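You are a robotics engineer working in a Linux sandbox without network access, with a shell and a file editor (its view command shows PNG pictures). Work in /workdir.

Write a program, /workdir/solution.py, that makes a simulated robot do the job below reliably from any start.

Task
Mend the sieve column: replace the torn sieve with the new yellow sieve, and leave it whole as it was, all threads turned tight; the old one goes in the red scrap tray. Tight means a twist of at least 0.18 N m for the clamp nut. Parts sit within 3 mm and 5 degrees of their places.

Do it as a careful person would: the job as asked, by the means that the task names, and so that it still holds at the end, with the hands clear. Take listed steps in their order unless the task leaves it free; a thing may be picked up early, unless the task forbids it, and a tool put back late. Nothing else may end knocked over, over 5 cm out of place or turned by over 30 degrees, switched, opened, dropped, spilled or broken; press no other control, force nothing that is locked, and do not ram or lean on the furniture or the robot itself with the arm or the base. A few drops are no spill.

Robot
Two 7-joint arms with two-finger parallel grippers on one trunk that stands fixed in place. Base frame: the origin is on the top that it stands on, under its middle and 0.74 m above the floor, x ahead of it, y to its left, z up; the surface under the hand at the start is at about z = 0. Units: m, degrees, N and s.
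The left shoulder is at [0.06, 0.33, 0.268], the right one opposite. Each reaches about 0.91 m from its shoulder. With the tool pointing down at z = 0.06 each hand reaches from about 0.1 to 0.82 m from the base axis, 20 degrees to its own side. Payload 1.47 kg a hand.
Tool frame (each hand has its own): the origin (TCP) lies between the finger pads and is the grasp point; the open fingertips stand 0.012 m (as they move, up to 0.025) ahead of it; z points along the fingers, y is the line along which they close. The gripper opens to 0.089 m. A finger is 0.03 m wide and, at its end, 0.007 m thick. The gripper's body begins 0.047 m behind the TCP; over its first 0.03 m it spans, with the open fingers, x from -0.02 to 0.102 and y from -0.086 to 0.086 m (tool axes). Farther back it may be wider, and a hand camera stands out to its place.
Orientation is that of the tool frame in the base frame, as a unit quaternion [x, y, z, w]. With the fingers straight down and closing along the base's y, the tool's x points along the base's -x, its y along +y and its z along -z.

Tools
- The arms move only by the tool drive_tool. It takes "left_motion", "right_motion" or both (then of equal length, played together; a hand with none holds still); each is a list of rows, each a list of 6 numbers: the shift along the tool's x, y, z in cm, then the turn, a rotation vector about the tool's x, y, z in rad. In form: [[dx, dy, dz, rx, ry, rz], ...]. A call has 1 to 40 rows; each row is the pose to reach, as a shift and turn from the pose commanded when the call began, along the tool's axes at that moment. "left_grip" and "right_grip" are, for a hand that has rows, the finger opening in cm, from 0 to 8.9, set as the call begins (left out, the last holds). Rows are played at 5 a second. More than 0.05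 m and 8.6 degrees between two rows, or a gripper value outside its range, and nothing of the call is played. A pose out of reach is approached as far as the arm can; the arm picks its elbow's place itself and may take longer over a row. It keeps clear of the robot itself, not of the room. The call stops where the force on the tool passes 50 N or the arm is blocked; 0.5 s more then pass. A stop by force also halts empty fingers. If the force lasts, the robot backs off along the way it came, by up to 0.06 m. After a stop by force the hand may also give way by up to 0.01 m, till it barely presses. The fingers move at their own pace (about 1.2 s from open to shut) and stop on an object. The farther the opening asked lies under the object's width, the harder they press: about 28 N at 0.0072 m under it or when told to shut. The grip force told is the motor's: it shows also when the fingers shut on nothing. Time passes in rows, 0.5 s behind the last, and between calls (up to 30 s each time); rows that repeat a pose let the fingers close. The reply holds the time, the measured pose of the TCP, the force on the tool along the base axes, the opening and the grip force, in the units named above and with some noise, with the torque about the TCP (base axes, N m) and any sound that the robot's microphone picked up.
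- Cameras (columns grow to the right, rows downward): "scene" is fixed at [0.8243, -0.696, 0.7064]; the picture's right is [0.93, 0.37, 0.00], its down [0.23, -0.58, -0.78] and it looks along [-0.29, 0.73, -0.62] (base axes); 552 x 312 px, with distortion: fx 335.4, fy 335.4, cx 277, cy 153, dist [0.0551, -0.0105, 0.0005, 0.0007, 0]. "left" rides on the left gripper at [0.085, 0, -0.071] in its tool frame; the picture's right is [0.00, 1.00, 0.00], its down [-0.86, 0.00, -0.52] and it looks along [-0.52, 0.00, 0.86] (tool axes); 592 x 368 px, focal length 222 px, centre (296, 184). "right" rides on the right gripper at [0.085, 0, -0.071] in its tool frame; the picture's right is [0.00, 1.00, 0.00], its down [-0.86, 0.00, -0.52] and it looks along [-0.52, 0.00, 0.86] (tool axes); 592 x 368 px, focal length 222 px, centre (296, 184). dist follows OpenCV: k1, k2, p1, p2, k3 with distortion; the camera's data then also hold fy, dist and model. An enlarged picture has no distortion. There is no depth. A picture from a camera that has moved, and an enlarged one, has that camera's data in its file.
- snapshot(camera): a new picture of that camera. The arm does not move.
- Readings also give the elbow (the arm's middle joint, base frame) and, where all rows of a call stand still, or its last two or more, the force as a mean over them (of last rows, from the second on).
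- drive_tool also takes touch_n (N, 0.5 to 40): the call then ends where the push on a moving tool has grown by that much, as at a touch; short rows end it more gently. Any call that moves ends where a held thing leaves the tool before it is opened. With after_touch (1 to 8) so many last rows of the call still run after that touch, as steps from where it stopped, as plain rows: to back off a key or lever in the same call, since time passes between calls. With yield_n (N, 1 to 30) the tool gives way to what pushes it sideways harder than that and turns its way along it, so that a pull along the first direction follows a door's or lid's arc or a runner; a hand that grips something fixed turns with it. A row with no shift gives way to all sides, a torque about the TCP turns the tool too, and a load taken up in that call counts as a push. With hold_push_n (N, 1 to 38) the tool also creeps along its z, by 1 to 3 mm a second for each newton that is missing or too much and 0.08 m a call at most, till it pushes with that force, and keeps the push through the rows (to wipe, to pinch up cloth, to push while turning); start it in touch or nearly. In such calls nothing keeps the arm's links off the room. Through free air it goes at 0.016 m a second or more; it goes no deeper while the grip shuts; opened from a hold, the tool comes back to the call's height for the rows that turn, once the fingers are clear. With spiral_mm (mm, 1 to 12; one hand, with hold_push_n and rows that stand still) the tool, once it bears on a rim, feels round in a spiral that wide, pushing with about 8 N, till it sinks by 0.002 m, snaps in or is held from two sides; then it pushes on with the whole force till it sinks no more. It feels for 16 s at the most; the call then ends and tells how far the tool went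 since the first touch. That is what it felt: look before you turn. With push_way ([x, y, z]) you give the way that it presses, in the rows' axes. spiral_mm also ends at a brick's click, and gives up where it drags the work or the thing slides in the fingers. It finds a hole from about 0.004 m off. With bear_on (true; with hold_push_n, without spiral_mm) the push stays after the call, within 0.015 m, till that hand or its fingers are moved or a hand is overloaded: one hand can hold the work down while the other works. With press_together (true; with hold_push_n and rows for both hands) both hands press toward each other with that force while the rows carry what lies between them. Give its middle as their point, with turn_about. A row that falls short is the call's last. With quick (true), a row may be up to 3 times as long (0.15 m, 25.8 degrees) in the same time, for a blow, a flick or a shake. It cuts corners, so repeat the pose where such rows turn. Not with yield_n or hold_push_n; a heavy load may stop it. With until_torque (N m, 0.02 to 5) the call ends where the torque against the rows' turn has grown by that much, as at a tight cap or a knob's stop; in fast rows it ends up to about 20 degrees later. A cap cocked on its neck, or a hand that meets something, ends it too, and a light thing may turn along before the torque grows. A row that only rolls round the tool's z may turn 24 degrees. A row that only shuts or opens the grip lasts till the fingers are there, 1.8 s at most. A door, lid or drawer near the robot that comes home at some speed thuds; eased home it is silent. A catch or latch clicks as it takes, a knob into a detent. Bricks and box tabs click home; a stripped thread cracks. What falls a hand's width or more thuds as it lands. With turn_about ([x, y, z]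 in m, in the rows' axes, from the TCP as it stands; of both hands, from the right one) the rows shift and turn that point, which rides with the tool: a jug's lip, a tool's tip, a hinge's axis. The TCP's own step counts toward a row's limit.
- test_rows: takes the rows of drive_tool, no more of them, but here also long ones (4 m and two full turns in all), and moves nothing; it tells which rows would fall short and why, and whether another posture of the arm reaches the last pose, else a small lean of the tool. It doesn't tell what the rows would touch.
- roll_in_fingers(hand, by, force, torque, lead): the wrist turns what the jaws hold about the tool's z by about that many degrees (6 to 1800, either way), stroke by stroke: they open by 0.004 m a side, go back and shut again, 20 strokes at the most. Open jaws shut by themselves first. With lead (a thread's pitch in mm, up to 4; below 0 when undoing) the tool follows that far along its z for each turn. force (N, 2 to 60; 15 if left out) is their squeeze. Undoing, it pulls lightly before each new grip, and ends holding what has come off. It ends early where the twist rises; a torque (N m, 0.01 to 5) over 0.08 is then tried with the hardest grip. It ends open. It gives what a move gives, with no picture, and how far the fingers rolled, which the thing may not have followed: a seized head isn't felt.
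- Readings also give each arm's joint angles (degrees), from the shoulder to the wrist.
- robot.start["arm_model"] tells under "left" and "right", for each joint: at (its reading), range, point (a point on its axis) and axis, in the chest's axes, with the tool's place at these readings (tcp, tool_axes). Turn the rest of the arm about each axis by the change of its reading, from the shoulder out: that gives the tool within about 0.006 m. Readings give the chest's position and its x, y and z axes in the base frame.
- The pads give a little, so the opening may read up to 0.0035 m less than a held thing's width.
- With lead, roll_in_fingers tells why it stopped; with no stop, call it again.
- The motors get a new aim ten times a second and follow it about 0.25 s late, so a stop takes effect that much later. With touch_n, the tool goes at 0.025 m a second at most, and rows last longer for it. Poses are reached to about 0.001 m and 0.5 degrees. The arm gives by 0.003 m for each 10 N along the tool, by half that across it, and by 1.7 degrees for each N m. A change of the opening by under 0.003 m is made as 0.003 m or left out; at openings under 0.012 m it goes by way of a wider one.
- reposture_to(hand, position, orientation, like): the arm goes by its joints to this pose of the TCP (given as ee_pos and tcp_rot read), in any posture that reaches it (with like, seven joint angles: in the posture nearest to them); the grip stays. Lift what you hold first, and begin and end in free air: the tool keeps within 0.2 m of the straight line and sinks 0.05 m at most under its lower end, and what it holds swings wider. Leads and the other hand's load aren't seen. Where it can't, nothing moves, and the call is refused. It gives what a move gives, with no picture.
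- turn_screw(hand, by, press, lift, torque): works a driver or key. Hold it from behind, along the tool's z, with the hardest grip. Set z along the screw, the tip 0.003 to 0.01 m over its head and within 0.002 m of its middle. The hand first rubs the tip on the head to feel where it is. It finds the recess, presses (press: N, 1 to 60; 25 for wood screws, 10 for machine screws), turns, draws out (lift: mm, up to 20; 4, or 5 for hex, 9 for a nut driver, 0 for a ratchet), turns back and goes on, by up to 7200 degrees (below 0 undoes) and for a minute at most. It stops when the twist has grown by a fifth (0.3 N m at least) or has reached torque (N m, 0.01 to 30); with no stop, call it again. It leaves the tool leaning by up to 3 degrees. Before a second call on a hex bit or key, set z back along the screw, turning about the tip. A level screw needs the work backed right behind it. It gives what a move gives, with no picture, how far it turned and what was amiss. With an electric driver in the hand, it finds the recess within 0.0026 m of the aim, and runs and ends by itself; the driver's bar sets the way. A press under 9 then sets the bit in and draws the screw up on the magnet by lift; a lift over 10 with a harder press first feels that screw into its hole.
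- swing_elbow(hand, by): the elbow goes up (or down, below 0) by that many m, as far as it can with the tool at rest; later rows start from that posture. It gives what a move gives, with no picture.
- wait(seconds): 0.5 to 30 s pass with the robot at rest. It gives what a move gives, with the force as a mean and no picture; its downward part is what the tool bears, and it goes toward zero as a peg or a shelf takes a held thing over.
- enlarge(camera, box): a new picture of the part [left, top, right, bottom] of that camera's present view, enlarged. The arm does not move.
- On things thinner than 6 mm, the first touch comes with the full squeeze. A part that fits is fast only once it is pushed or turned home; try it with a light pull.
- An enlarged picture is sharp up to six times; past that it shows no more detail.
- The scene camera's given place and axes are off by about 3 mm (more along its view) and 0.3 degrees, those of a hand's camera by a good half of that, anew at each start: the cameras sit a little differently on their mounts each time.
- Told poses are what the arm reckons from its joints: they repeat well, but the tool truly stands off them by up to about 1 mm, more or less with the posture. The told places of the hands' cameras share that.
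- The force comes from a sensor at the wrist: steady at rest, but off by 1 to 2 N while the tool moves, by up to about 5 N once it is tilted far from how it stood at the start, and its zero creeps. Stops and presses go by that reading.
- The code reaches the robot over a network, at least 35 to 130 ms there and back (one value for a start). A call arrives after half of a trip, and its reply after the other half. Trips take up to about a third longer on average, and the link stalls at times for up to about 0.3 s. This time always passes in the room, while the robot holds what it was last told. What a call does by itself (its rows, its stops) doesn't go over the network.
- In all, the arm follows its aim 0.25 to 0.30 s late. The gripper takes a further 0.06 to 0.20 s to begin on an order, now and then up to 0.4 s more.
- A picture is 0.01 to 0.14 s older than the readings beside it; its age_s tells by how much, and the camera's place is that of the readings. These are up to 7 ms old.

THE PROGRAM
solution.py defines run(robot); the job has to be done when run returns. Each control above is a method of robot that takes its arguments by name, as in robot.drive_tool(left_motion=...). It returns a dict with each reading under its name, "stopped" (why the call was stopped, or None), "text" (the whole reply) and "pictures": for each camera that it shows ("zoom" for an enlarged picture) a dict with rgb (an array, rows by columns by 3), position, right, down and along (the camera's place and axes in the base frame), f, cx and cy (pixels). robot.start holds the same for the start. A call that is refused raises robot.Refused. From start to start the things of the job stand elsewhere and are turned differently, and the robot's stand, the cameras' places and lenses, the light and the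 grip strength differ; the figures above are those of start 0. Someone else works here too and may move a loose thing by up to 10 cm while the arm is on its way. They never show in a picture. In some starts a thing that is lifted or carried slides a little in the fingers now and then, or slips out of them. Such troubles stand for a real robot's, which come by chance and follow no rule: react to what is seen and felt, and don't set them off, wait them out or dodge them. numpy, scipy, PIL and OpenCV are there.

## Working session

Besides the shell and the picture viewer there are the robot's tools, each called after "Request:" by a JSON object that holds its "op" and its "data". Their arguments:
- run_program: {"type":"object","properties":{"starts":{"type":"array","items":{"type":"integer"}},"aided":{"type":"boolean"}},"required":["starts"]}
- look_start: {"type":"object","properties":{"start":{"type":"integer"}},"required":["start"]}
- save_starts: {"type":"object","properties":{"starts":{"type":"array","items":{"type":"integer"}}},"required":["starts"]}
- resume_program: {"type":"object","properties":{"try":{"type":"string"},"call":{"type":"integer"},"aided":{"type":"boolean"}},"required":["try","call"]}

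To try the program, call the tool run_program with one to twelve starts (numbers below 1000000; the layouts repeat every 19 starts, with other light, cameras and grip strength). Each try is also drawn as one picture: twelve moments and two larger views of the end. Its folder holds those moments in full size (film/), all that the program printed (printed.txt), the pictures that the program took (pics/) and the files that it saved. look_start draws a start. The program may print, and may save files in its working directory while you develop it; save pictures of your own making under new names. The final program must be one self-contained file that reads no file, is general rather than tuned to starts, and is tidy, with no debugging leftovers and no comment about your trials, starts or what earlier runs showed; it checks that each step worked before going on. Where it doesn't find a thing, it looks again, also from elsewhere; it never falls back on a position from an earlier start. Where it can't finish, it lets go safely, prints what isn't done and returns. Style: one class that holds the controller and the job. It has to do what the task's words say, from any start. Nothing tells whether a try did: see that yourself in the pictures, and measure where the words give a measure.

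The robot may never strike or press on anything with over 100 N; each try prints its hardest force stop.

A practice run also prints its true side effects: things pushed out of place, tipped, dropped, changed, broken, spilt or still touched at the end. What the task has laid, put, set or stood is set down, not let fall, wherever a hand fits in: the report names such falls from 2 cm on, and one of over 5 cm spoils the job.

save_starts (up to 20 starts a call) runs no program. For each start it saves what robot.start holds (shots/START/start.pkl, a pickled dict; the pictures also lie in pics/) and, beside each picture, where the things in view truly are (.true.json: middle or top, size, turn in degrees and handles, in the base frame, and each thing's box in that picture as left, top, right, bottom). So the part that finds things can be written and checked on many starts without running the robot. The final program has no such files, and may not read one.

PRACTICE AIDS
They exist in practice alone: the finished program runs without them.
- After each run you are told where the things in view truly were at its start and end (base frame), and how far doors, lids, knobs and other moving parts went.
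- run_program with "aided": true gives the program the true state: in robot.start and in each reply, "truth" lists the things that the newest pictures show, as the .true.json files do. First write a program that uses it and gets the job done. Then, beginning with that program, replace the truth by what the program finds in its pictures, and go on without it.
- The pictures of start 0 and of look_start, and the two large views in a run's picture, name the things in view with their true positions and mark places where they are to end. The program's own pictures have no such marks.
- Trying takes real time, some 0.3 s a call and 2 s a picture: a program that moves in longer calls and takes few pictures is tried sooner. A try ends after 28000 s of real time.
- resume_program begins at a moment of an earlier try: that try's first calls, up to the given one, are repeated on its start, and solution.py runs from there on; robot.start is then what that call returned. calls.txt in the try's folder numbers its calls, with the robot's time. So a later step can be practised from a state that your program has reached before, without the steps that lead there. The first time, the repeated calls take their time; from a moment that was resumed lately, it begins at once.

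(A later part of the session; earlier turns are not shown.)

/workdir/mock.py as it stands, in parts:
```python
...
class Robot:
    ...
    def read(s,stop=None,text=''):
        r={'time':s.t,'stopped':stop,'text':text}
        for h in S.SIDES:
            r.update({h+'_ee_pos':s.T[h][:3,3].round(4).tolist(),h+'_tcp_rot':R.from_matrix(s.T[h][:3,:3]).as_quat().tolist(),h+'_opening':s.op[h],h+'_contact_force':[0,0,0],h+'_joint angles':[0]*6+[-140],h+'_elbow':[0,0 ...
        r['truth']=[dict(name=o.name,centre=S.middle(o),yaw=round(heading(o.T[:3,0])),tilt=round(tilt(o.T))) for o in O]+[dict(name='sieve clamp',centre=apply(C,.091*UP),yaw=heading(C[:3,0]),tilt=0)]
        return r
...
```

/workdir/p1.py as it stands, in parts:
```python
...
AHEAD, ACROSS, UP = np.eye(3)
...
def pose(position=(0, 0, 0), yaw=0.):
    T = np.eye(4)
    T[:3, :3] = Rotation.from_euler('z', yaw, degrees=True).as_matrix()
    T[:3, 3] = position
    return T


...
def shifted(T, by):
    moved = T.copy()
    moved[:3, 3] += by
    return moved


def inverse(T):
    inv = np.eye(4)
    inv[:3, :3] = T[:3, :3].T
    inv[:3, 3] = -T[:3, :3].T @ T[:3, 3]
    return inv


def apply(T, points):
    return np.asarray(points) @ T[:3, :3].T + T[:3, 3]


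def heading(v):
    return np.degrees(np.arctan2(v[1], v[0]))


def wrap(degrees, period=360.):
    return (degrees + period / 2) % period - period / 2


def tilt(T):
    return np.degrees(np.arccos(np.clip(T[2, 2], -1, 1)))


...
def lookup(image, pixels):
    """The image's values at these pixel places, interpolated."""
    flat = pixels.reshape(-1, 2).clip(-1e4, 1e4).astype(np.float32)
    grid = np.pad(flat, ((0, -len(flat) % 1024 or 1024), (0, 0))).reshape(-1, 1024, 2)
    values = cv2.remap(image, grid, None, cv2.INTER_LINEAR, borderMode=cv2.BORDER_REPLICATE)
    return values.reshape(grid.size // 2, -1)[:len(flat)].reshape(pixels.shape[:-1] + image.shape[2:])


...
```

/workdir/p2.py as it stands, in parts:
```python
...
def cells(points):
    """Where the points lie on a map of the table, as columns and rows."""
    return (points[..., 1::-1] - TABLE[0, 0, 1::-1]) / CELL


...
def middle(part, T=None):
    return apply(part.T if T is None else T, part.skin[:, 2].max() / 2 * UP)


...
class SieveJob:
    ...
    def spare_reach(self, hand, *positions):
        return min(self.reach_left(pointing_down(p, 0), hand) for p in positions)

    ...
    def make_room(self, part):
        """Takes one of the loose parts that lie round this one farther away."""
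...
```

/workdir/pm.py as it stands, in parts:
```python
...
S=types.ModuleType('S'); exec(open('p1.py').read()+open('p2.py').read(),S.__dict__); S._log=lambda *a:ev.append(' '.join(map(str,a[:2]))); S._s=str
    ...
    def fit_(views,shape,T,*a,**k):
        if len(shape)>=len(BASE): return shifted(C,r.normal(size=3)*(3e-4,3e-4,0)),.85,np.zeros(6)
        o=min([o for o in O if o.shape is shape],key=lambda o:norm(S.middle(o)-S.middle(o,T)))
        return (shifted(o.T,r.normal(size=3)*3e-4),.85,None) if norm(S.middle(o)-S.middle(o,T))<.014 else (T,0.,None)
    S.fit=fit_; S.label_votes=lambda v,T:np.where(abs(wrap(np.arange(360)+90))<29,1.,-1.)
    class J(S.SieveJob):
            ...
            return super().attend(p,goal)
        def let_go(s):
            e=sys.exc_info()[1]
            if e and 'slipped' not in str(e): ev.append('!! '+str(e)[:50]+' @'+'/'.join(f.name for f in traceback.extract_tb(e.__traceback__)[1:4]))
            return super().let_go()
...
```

```bash
cd /workdir && cat mock.py | head -150
```

```text
"""dev only: crude kinematic stand-in for the robot.  python mock.py layout seed pdrop [skip]"""
import os; os.environ['OMP_NUM_THREADS']=os.environ['OPENBLAS_NUM_THREADS']='1'
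import sys, numpy as np, cv2, tools, importlib
cv2.setNumThreads(1)
from p1 import *
from vt import CAM
import solution as S
from scipy.spatial.transform import Rotation as R
lay,seed,pd=int(sys.argv[1]),int(sys.argv[2]),float(sys.argv[3]); rng=np.random.default_rng(seed)
tr=tools.truth(lay); st=tools.load(lay)
C=pose([*tr['sieve clamp']['centre'][:2],0],tr['sieve clamp']['yaw'])
def ob(name,kind,T,col,shape=None):
    p=S.make_part(name,kind,(0,0,0)) if kind else S.make_thing(name,shape); p.T=T; p.col=np.array(col,float); p.k=kind; p.thread=None; return p
K=(55,55,58); Y=(215,190,30)
O=[ob('clamp nut','nut',C@pose((x,0,.169)),K) for x in(-ROD,ROD)]
for n in O: n.thread=0.
O+=[ob('clamp bar','bar',C@pose((0,0,.159)),(150,155,165)),ob('sieve cover','cover',C@pose((0,0,.135)),K),ob('red sieve','sieve',C@pose((0,0,.11)),(190,50,40)),
    ob('torn sieve','sieve',C@pose((0,0,.086)),Y),ob('yellow sieve','sieve',pose([*tr['yellow sieve']['centre'][:2],.006],rng.uniform(0,360)),Y)]
t=tr.get('red scrap tray_top') or tr['red scrap tray']; TR=pose([*(t.get('top') or t['centre'])[:2],0],t['yaw'])
B=pose([*(np.array(tr['yellow sieve']['centre'][:2])+(-.038,.036)),0],90)
FIX=[(BASE[:2],C,(100,110,125)),([BASE[2]],C,(225,225,225)),([BASE[3]],C,(40,90,180)),([BASE[4]],C,(40,140,80)),(BASE[5:],C,(140,140,135)),
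     (TRAY+[box((-.066,.066),(-.066,.066),(0,.004))],TR,(180,45,45)),([box((-.07,.07),(-.12,.12),(0,.006))],B,(175,185,200)),
     ([box((.15,.25),(-.2,.2),(0,.26))],np.eye(4),(90,70,120))]
class Refused(Exception): pass
class Robot:
    Refused=Refused
    def __init__(s):
        s.T={h:pointing_down(st[h+'_ee_pos'],0) for h in S.SIDES}; s.op={h:.089 for h in S.SIDES}; s.held={h:None for h in S.SIDES}; s.t=0; s.dropin=None
        s.m={h:small_move(rng.normal(size=6)*([.001]*3+[.003]*3)) for h in S.SIDES}
        s.start=s.read(); s.start['pictures']={c:s.pic(c) for c in('scene','left','right')}
    def read(s,stop=None,text=''):
        r={'time':s.t,'stopped':stop,'text':text}
        for h in S.SIDES:
            r.update({h+'_ee_pos':s.T[h][:3,3].round(4).tolist(),h+'_tcp_rot':R.from_matrix(s.T[h][:3,:3]).as_quat().tolist(),h+'_opening':s.op[h],h+'_contact_force':[0,0,0],h+'_joint angles':[0]*6+[-140],h+'_elbow':[0,0,.5]})
        r['truth']=[dict(name=o.name,centre=S.middle(o),yaw=round(heading(o.T[:3,0])),tilt=round(tilt(o.T))) for o in O]+[dict(name='sieve clamp',centre=apply(C,.091*UP),yaw=heading(C[:3,0]),tilt=0)]
        return r
    def pic(s,cam,bx=None):
        if cam=='scene':
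            p={k:st['pictures']['scene'][k] for k in('position','right','down','along','f','cx','cy')}; W,H=552,312
            T=np.eye(4); T[:3,:3]=np.array([p['right'],p['down'],p['along']]).T; T[:3,3]=p['position']
        else:
            W,H=592,368; T=s.T[cam]@CAM; p=dict(position=T[:3,3],right=T[:3,0],down=T[:3,1],along=T[:3,2],f=221.8,cx=296.,cy=184.); T=T@s.m[cam]
        if bx is not None:
            k=W/(bx[2]-bx[0]); p.update(f=p['f']*k,cx=(p['cx']-bx[0])*k,cy=(p['cy']-bx[1])*k)
        u,v=np.meshgrid(np.arange(W)+.5,np.arange(H)+.5); D=np.stack([(u-p['cx'])/p['f'],(v-p['cy'])/p['f'],u*0+1],-1)@T[:3,:3].T
        e=T[:3,3]; dep=np.where(D[...,2]<-1e-3,-e[2]/np.minimum(D[...,2],-1e-3),9.); g=e+D*dep[...,None]
        im=np.where(((g[...,0]<.69)&(g[...,0]>-.2)&(abs(g[...,1])<.75)&(dep<9))[...,None],np.array([205.,198,170]),np.array([110.,105,100]))
        for sh,P,col,o in [(*f,None) for f in FIX]+[(o.shape,o.T,o.col,o) for o in O]+[(gripper(s.op[h])[:7 if h==cam else None],s.T[h],(30,30,30),None) for h in S.SIDES]:
            for so in sh:
                if so.half[2]==0: continue
                c=apply(inverse(T)@P,so.centre+so.half*np.array(list(product((-1,1),repeat=3))))
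                if c[:,2].max()<.005: continue
                px=c[:,:2]/np.maximum(c[:,2:],.005)*p['f']+(p['cx'],p['cy']); a=np.clip(px.min(0)-1,0,(W,H)).astype(int); b=np.clip(px.max(0)+2,0,(W,H)).astype(int)
                if (b<=a).any(): continue
                sl=np.s_[a[1]:b[1],a[0]:b[0]]; d=D[sl].reshape(-1,3)@P[:3,:3]; d[abs(d)<1e-9]=1e-9; q=np.tile(apply(inverse(P),e)-so.centre,(len(d),1))
                t0,t1=(-so.half-q)/d,(so.half-q)/d; lo=np.minimum(t0,t1); near,far=lo.max(1),np.maximum(t0,t1).min(1); f=np.array([.72,.55,1])[lo.argmax(1)]
                if so.bore is not None:
                    en,le=chord(q,d,so.half[0]); f=np.where(en>=near,.72,f); near=np.maximum(near,en); far=np.minimum(far,le)
                if so.bore:
                    en,le=chord(q,d,so.bore); i=(en<=near)&(le>=near); near=np.where(i,le,near); f=np.where(i,.55,f)
                cc=f[:,None]*np.array(col); h=q+d*near[:,None]+so.centre; r=np.hypot(h[:,0],h[:,1])
                sv=(o is not None and o.k=='sieve'); 
                if sv and so.bore is None or sv and so.bore==0: cc[:]=120
                z=h[:,2] if sv else (h[:,2]-.014)%.024 if P is C and so.half[0]==.03 else None
                if z is not None: cc[(r>.0299)&(z>.0105)&(z<.0235)&(abs(wrap(np.degrees(np.arctan2(h[:,1],h[:,0]))+90))<29)]=190
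                if o is not None and o.k=='nut': cc[r<.0042]=10
                if o is not None and o.k=='bar': cc[np.hypot(abs(h[:,0])-ROD,h[:,1])<.0056]=70
                hit=((near<far)&(near>0)).reshape(dep[sl].shape)&(near.reshape(dep[sl].shape)<dep[sl])
                dep[sl][hit]=near.reshape(hit.shape)[hit]; im[sl][hit]=cc.reshape(*hit.shape,3)[hit]
        p['rgb']=cv2.GaussianBlur(im.astype(np.uint8),(0,0),.7); return p
    def snapshot(s,camera): return {**s.read(),'pictures':{camera:s.pic(camera)}}
    def enlarge(s,camera,box): return {**s.read(),'pictures':{'zoom':s.pic(camera,box)}}
    def wait(s,seconds): s.t+=seconds; return s.read()
    def test_rows(s,**k):
        assert len(list(k.values())[0])<=40
        return s.read(text='every row is in reach' if rng.random()<.7 else 'short')
    def roll_in_fingers(s,hand,**k):
        s.op[hand]=.0356; n=min(O[:2],key=lambda n:norm((n.T-s.T[hand])[:3,3])); return s.read(text='rose to the torque' if n.thread is not None and n.thread<.0006 else 'no')
    def floor(s,o,T):
        l=apply(inverse(C),S.middle(o,T)); z=S.heights(o,T)[0]
        if o.k=='nut' and np.hypot(abs(l[0])-ROD,l[1])<.003 and z>.15: return .177
        if o.k!='nut' and np.hypot(*l[:2])<.003 and z>.07: return {'bar':.159,'cover':.135}.get(o.k,.11 if o.name[0]=='r' else .086)
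        if abs(l[0])<.09 and abs(l[1])<.048: return .01
        return .004 if abs(apply(inverse(TR),T[:3,3])[:2]).max()<.07 else .006 if (abs(apply(inverse(B),T[:3,3])[:2])<(.07,.12)).all() else 0
    def land(s,o,pitch,xy,yaw):
        T=shifted(S.lying(o,pitch,yaw),[*xy,0])@pose(yaw=0 if o.k=='bar' else rng.uniform(0,360)); o.T=shifted(T,s.floor(o,T)*UP)
    def drive_tool(s,touch_n=None,until_torque=None,**k):
        h='left' if 'left_motion' in k else 'right'; rows=np.array(k[h+'_motion']); assert 1<=len(rows)<=40
        T0=prev=s.T[h]; g=k.get(h+'_grip'); s.t+=.5
        if g is not None:
            assert 0<=g<=8.9001,g; g/=100
            if s.held[h] and g>s.op[h]:
                o=s.held[h][0]; s.held[h]=None; fall=S.heights(o)[0]-s.floor(o,o.T)
                if o.thread is None:
                    if fall>.006: print('FALL',o.name,fall)
                    t=tilt(o.T)
                    if t<6: o.T=shifted(levelled(o.T),-fall*UP)
                    else: s.land(o,0 if t<{'nut':25,'sieve':70,'cover':70}.get(o.k,90) else min(o.lies[1:],key=lambda p:abs(p-t)),S.middle(o)[:2]+rng.normal(size=2)*.006,heading(o.T[:3,2]))
                    if o.k=='nut' and s.floor(o,o.T)>.17: o.thread=.0084; o.T=shifted(o.T,.0004*UP)
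            if not s.held[h]:
                for o in O:
                    L=apply(inverse(T0)@o.T,o.skin); i=(abs(L[:,0])<.015)&(L[:,2]<fingertip(o.width))&(L[:,2]>-.02)&(abs(L[:,1])<s.op[h]/2)
                    if i.sum()>2 and g<np.ptp(L[i,1]) and (not s.held[h] or o.T[2,3]>s.held[h][0].T[2,3]): s.held[h]=(o,inverse(T0)@o.T,o.width if abs(np.ptp(L[i,1])-o.width)<.003 else np.ptp(L[i,1]))
                if s.held[h] and s.held[h][0].thread is None:
                    o,H,w=s.held[h]; c=apply(H,o.waist*UP); a=H[:3,2]*(1,0,1); H=shifted(small_move(np.r_[0,0,0,swing(H[:3,2],a/norm(a))])@shifted(H,-c),c*(1,0,1)); s.held[h]=(o,H,w)
                s.op[h]=s.held[h][2] if s.held[h] else g
                s.dropin=rng.uniform(.01,.3) if s.held[h] and rng.random()<pd else None
        for r in rows:
            T=T0@small_move(np.r_[r[:3]/100,r[3:]]); d=inverse(prev)@T; a=angle_between(prev,T); s.t+=.2
            assert norm(d[:3,3])<=.05 and (a<=8.6 or a<=24 and tilt(d)<.01),(norm(d[:3,3]),a)
            if s.held[h]:
                o,H,_=s.held[h]; N=T@H
                if o.thread is not None:
                    th=o.thread-heading(d[:3,0])/360*.00125
                    if th<0 and a>1:
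                        if until_torque: return s.read('the torque grew')
                    th=np.clip(th,0,.0084); o.T=shifted(o.T,(th-o.thread)*UP); o.thread=th
                    if a<1 and T[2,3]>prev[2,3]+.0005:
                        if th<.0083: return s.read("touch on the row's line")
                        o.thread=None
                else:
                    over=s.floor(o,N)-S.heights(o,N)[0]
                    if over>.0008 and T[2,3]<prev[2,3]:
                        if not touch_n: print('CRASH',o.name,over)
                        s.T[h]=shifted(T,over*UP); o.T=s.T[h]@H; return s.read("touch on the row's line")
                    o.T=N
                    if s.dropin is not None:
                        s.dropin-=norm(d[:3,3])
                        if s.dropin<0:
                            for _ in range(99):
                                xy=N[:2,3]+rng.normal(size=2)*.05
                                if .38<xy[0]<.66 and distance(BASE[1:],apply(inverse(C),[[*xy,.03]]))[0]>{'bar':.08,'nut':.018}.get(o.k,.036) and distance(TRAY,apply(inverse(TR),[[*xy,.01]]))[0]>(.08 if o.k=='bar' else .035) and all(norm(x.T[:2,3]-xy)>.06+.06*('bar' in(o.k,x.k)) for x in O if x is not o): break
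                            s.land(o,rng.choice(o.lies),xy,rng.uniform(0,360)); s.held[h]=None; s.op[h]=0; s.T[h]=T; S._log('DROP',o.name,S._s(o.T),round(tilt(o.T)))
                            return s.read('the held thing left the tool')
            if touch_n and apply(T,skin(gripper(s.op[h])[:2]))[:,2].min()<0: s.T[h]=prev; return s.read("touch on the row's line")
            s.T[h]=prev=T
        return s.read()
os.makedirs(f'mk/{lay}_{seed}',exist_ok=True); os.chdir(f'mk/{lay}_{seed}'); rb=Robot(); S.run(rb)
print(lay,seed,'t',round(rb.t),[(o.name[:7],np.round(apply(inverse(TR if o.name[0]=='t' else C),o.T[:3,3])*1e3).astype(int).tolist()) for o in O])
```

```bash
cd /workdir && python - <<'E'
s=open('pm.py').read()
old="        return (shifted(o.T,r.normal(size=3)*3e-4),.85,None) if"
new="        F=o.T@pose(yaw=(lambda y:y-wrap(y,180)*(o.shape is S.BAR))(heading((inverse(o.T)@T)[:3,0])))\n        return (shifted(F,r.normal(size=3)*3e-4),.85,None) if"
assert old in s
open('pm.py','w').write(s.replace(old,new))
E
(timeout 560 python pm.py 100 112 0.15 > pa.txt 2>&1 &) ; timeout 560 python pm.py 112 124 0.15 > pb.txt 2>&1; sleep 20; cat pa.txt pb.txt | cut -c1-420
```

```text
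100 OK 023_start20 [0.538, -0.068, 25.584] t837 cpu19 ['DROP clamp nut', 'DROP yellow sieve', 'DROP yellow sieve']
101 OK 020_start33 [0.499, 0.091, 96.866] t768 cpu19 ['DROP red sieve', 'moved sieve cover']
102 OK 020_start40 [0.511, -0.116, 35.0] t802 cpu19 ['DROP clamp nut', 'moved yellow sieve']
Stopped: the hand has no room to take the torn sieve. Not done: scrap the torn sieve, put on the yellow sieve, put on the red sieve, put on the sieve cover, put on the clamp bar, screw on the clamp nut, screw on the clamp nut, check on the torn sieve
103 FAIL 022_start21 [0.477, -0.102, 131.823] t441 cpu17 ['!! the clamp nut does not come free @take_off/park/move', 'DROP torn sieve', '!! the hand has no room to take the torn sieve @scrap/turn/make_room', '!! the hand has no room to take the torn sieve @scrap/turn/make_room', '!! the hand has no room to take the torn sieve @scrap/turn/make_room', '!! the hand has no room to take the torn sieve @scrap/turn/make_roo
Stopped: the hand has no room to take the torn sieve. Not done: scrap the torn sieve, put on the yellow sieve, put on the red sieve, put on the sieve cover, put on the clamp bar, screw on the clamp nut, screw on the clamp nut, check on the torn sieve
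104 FAIL 022_start46 [0.554, -0.091, 36.304] t452 cpu14 ['!! the clamp nut does not come free @take_off/park/move', 'DROP torn sieve', 'DROP torn sieve', '!! the hand has no room to take the torn sieve @scrap/turn/make_room', '!! the hand has no room to take the torn sieve @scrap/turn/make_room', '!! the hand has no room to take the torn sieve @scrap/turn/make_room', '!! the hand has no room to take the torn sieve @s
105 OK 020_start32 [0.475, -0.151, 139.0] t698 cpu15 ['moved clamp nut']
106 OK 022_start21 [0.472, -0.057, 27.182] t841 cpu22 ['DROP red sieve', 'moved sieve cover']
107 OK 016_start24 [0.519, 0.001, 115.522] t731 cpu23 ['DROP sieve cover', '!! the hand has no room to take the sieve cover @put_on/move/turn', 'moved sieve cover']
108 OK 016_start19 [0.599, -0.101, 65.0] t834 cpu26 ['DROP red sieve', 'DROP yellow sieve', 'moved clamp nut']
Stopped: the hand has no room to take the red sieve. Not done: put on the red sieve, put on the sieve cover, put on the clamp bar, screw on the clamp nut, screw on the clamp nut, check on the torn sieve
109 FAIL 022_start21 [0.539, -0.098, 39.688] t437 cpu27 ['DROP clamp bar', 'DROP red sieve', '!! the hand has no room to take the red sieve @put_on/move/turn', '!! the hand has no room to take the red sieve @put_on/move/turn', '!! the hand has no room to take the red sieve @put_on/move/turn', '!! the hand has no room to take the red sieve @put_on/move/turn', '!! the hand has no room to take the red sieve @put_on/move
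110 OK 022_start23 [0.556, -0.129, 77.938] t757 cpu20 ['moved clamp bar']
112 OK 016_start28 [0.483, -0.06, 113.913] t673 cpu14 ['DROP clamp bar']
113 OK 020_start32 [0.537, -0.095, 60.012] t784 cpu20 ['DROP red sieve', 'moved clamp bar', 'DROP clamp nut', 'DROP clamp nut']
Stopped: there is no clear way for the hand. Not done: scrap the torn sieve, put on the yellow sieve, put on the red sieve, put on the sieve cover, put on the clamp bar, screw on the clamp nut, screw on the clamp nut, check on the torn sieve
114 FAIL 016_start26 [0.57, 0.05, 97.0] t409 cpu17 ['DROP clamp nut', 'DROP clamp nut', 'DROP torn sieve', 'HIT -0.0014 hover_over', '!! the hand has no room to take the torn sieve @scrap/turn/make_room', 'REACH -0.0057', 'REACH -0.0069']
115 OK 022_start43 [0.54, 0.014, 126.749] t819 cpu21 ['DROP clamp nut', 'DROP clamp nut', 'DROP clamp nut']
116 OK 016_start30 [0.524, 0.031, 59.021] t922 cpu21 ['DROP clamp nut', 'DROP torn sieve', 'moved yellow sieve', 'DROP yellow sieve', 'DROP yellow sieve', 'DROP yellow sieve']
117 OK 016_start25 [0.556, -0.067, 140.0] t1352 cpu55 ['DROP clamp nut', 'moved red sieve', 'DROP sieve cover', 'DROP sieve cover', 'DROP sieve cover', 'DROP sieve cover']
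118 OK 020_start37 [0.51, -0.007, 99.222] t691 cpu16 ['DROP clamp bar']
119 OK 020_start39 [0.551, 0.036, 66.98] t760 cpu19 ['moved red sieve', 'DROP clamp bar']
120 OK 020_start34 [0.507, -0.131, 134.0] t677 cpu15 ['moved clamp bar']
121 OK 020_start32 [0.504, -0.091, 23.899] t703 cpu17 ['moved clamp bar']
122 OK 023_start49 [0.576, 0.002, 120.427] t715 cpu19 ['DROP torn sieve', 'moved clamp bar']
123 OK 016_start19 [0.599, -0.101, 65.0] t818 cpu23 ['moved yellow sieve', 'DROP red sieve']
```

```bash
cd /workdir && pkill -f pm.py; python - <<'E'
s=open('pm.py').read()
old="        def let_go(s):"
new="""        def make_room(s,p):
            l=apply(inverse(C),S.middle(p)); m=S.middle(p)
            ev.append('ROOM %s tilt%d yawC%d inC%s inTray%s at%s tall%.3f reach%s hand %s'%(p.name,tilt(p.T),heading((inverse(C)@p.T)[:3,2]),l.round(3).tolist(),apply(inverse(TR),m).round(3)[:2].tolist(),m.round(2)[:2].tolist(),lookup(s.tall_distance,S.cells(m)),[round(s.spare_reach(h,m+.03*UP),3) for h in S.SIDES],s.hand))
            return super().make_room(p)
        def let_go(s):"""
open('pm.py','w').write(s.replace(old,new,1))
E
(for s in 103 104; do timeout 200 python pm.py $s $((s+1)) 0.15; done > pa.txt 2>&1 &) ; for s in 109 114 111; do timeout 200 python pm.py $s $((s+1)) 0.15; done > pb.txt 2>&1; cat pa.txt pb.txt | grep -v Stopped | cut -c1-520
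```

```text
103 FAIL 022_start21 [0.477, -0.102, 131.823] t441 cpu21 ['!! the clamp nut does not come free @take_off/park/move', 'DROP torn sieve', 'ROOM torn sieve tilt89 yawC-8 inC[0.085, 0.048, 0.04] inTray[0.202, 0.163] at[0.38, -0.07] tall0.085 reach[np.float64(0.302), np.float64(0.203)] hand right', '!! the hand has no room to take the torn sieve @scrap/turn/make_room', 'ROOM torn sieve tilt89 yawC-8 inC[0.085, 0.048, 0.04] inTray[0.202, 0.163] at[0.38, -0.07] tall0.085 reach[np.float64(0.302), np.float64(0.203)] hand ri
104 FAIL 022_start46 [0.554, -0.091, 36.304] t452 cpu16 ['!! the clamp nut does not come free @take_off/park/move', 'DROP torn sieve', 'DROP torn sieve', 'ROOM torn sieve tilt89 yawC107 inC[-0.068, -0.201, 0.031] inTray[0.011, -0.108] at[0.62, -0.29] tall0.246 reach[np.float64(0.16), np.float64(-0.117)] hand right', '!! the hand has no room to take the torn sieve @scrap/turn/make_room', 'ROOM torn sieve tilt89 yawC107 inC[-0.068, -0.201, 0.031] inTray[0.011, -0.108] at[0.62, -0.29] tall0.246 reach[np.float64(0.16),
109 FAIL 022_start21 [0.539, -0.098, 39.688] t437 cpu28 ['DROP clamp bar', 'DROP red sieve', 'ROOM red sieve tilt89 yawC-118 inC[0.086, -0.034, 0.04] inTray[0.27, -0.069] at[0.63, -0.07] tall0.325 reach[np.float64(0.095), np.float64(0.026)] hand right', '!! the hand has no room to take the red sieve @put_on/move/turn', 'ROOM red sieve tilt89 yawC-118 inC[0.087, -0.034, 0.041] inTray[0.271, -0.07] at[0.63, -0.07] tall0.326 reach[np.float64(0.094), np.float64(0.025)] hand right', '!! the hand has no room to take the 
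114 FAIL 016_start26 [0.57, 0.05, 97.0] t409 cpu18 ['DROP clamp nut', 'DROP clamp nut', 'DROP torn sieve', 'HIT -0.0014 hover_over', 'ROOM torn sieve tilt180 yawC71 inC[0.045, -0.059, 0.015] inTray[0.388, -0.195] at[0.62, 0.1] tall0.267 reach[np.float64(0.011), np.float64(0.113)] hand right', '!! the hand has no room to take the torn sieve @scrap/turn/make_room', 'REACH -0.0057']
111 FAIL 020_start41 [0.488, 0.15, 148.0] t481 cpu89 ['DROP clamp nut', 'DROP torn sieve', 'ROOM torn sieve tilt0 yawC0 inC[0.082, 0.042, 0.025] inTray[0.389, -0.03] at[0.4, 0.16] tall0.112 reach[np.float64(0.127), np.float64(0.342)] hand right', 'ROOM torn sieve tilt0 yawC0 inC[0.082, 0.042, 0.025] inTray[0.389, -0.029] at[0.4, 0.16] tall0.112 reach[np.float64(0.128), np.float64(0.342)] hand right', '!! the hand has no room to take the torn sieve @scrap/move/turn', 'ROOM torn sieve tilt0 yawC0 inC[0.083, 0.042, 0.
```

```bash
cd /workdir && cat p1.py p2.py > solution.py && cp solution.py final_v7.py && python -c "import solution" && awk 'length>130' solution.py | wc -l && grep -n "print(\|open(\|truth\|_log" solution.py
```

```text
0
1701:            print(f'Stopped: {trouble}. Not done: ' + ', '.join(f'{verb} the {part.name}' for verb, _, part in steps))
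1706:            print(f'The hand is not back at rest: {trouble}')
```

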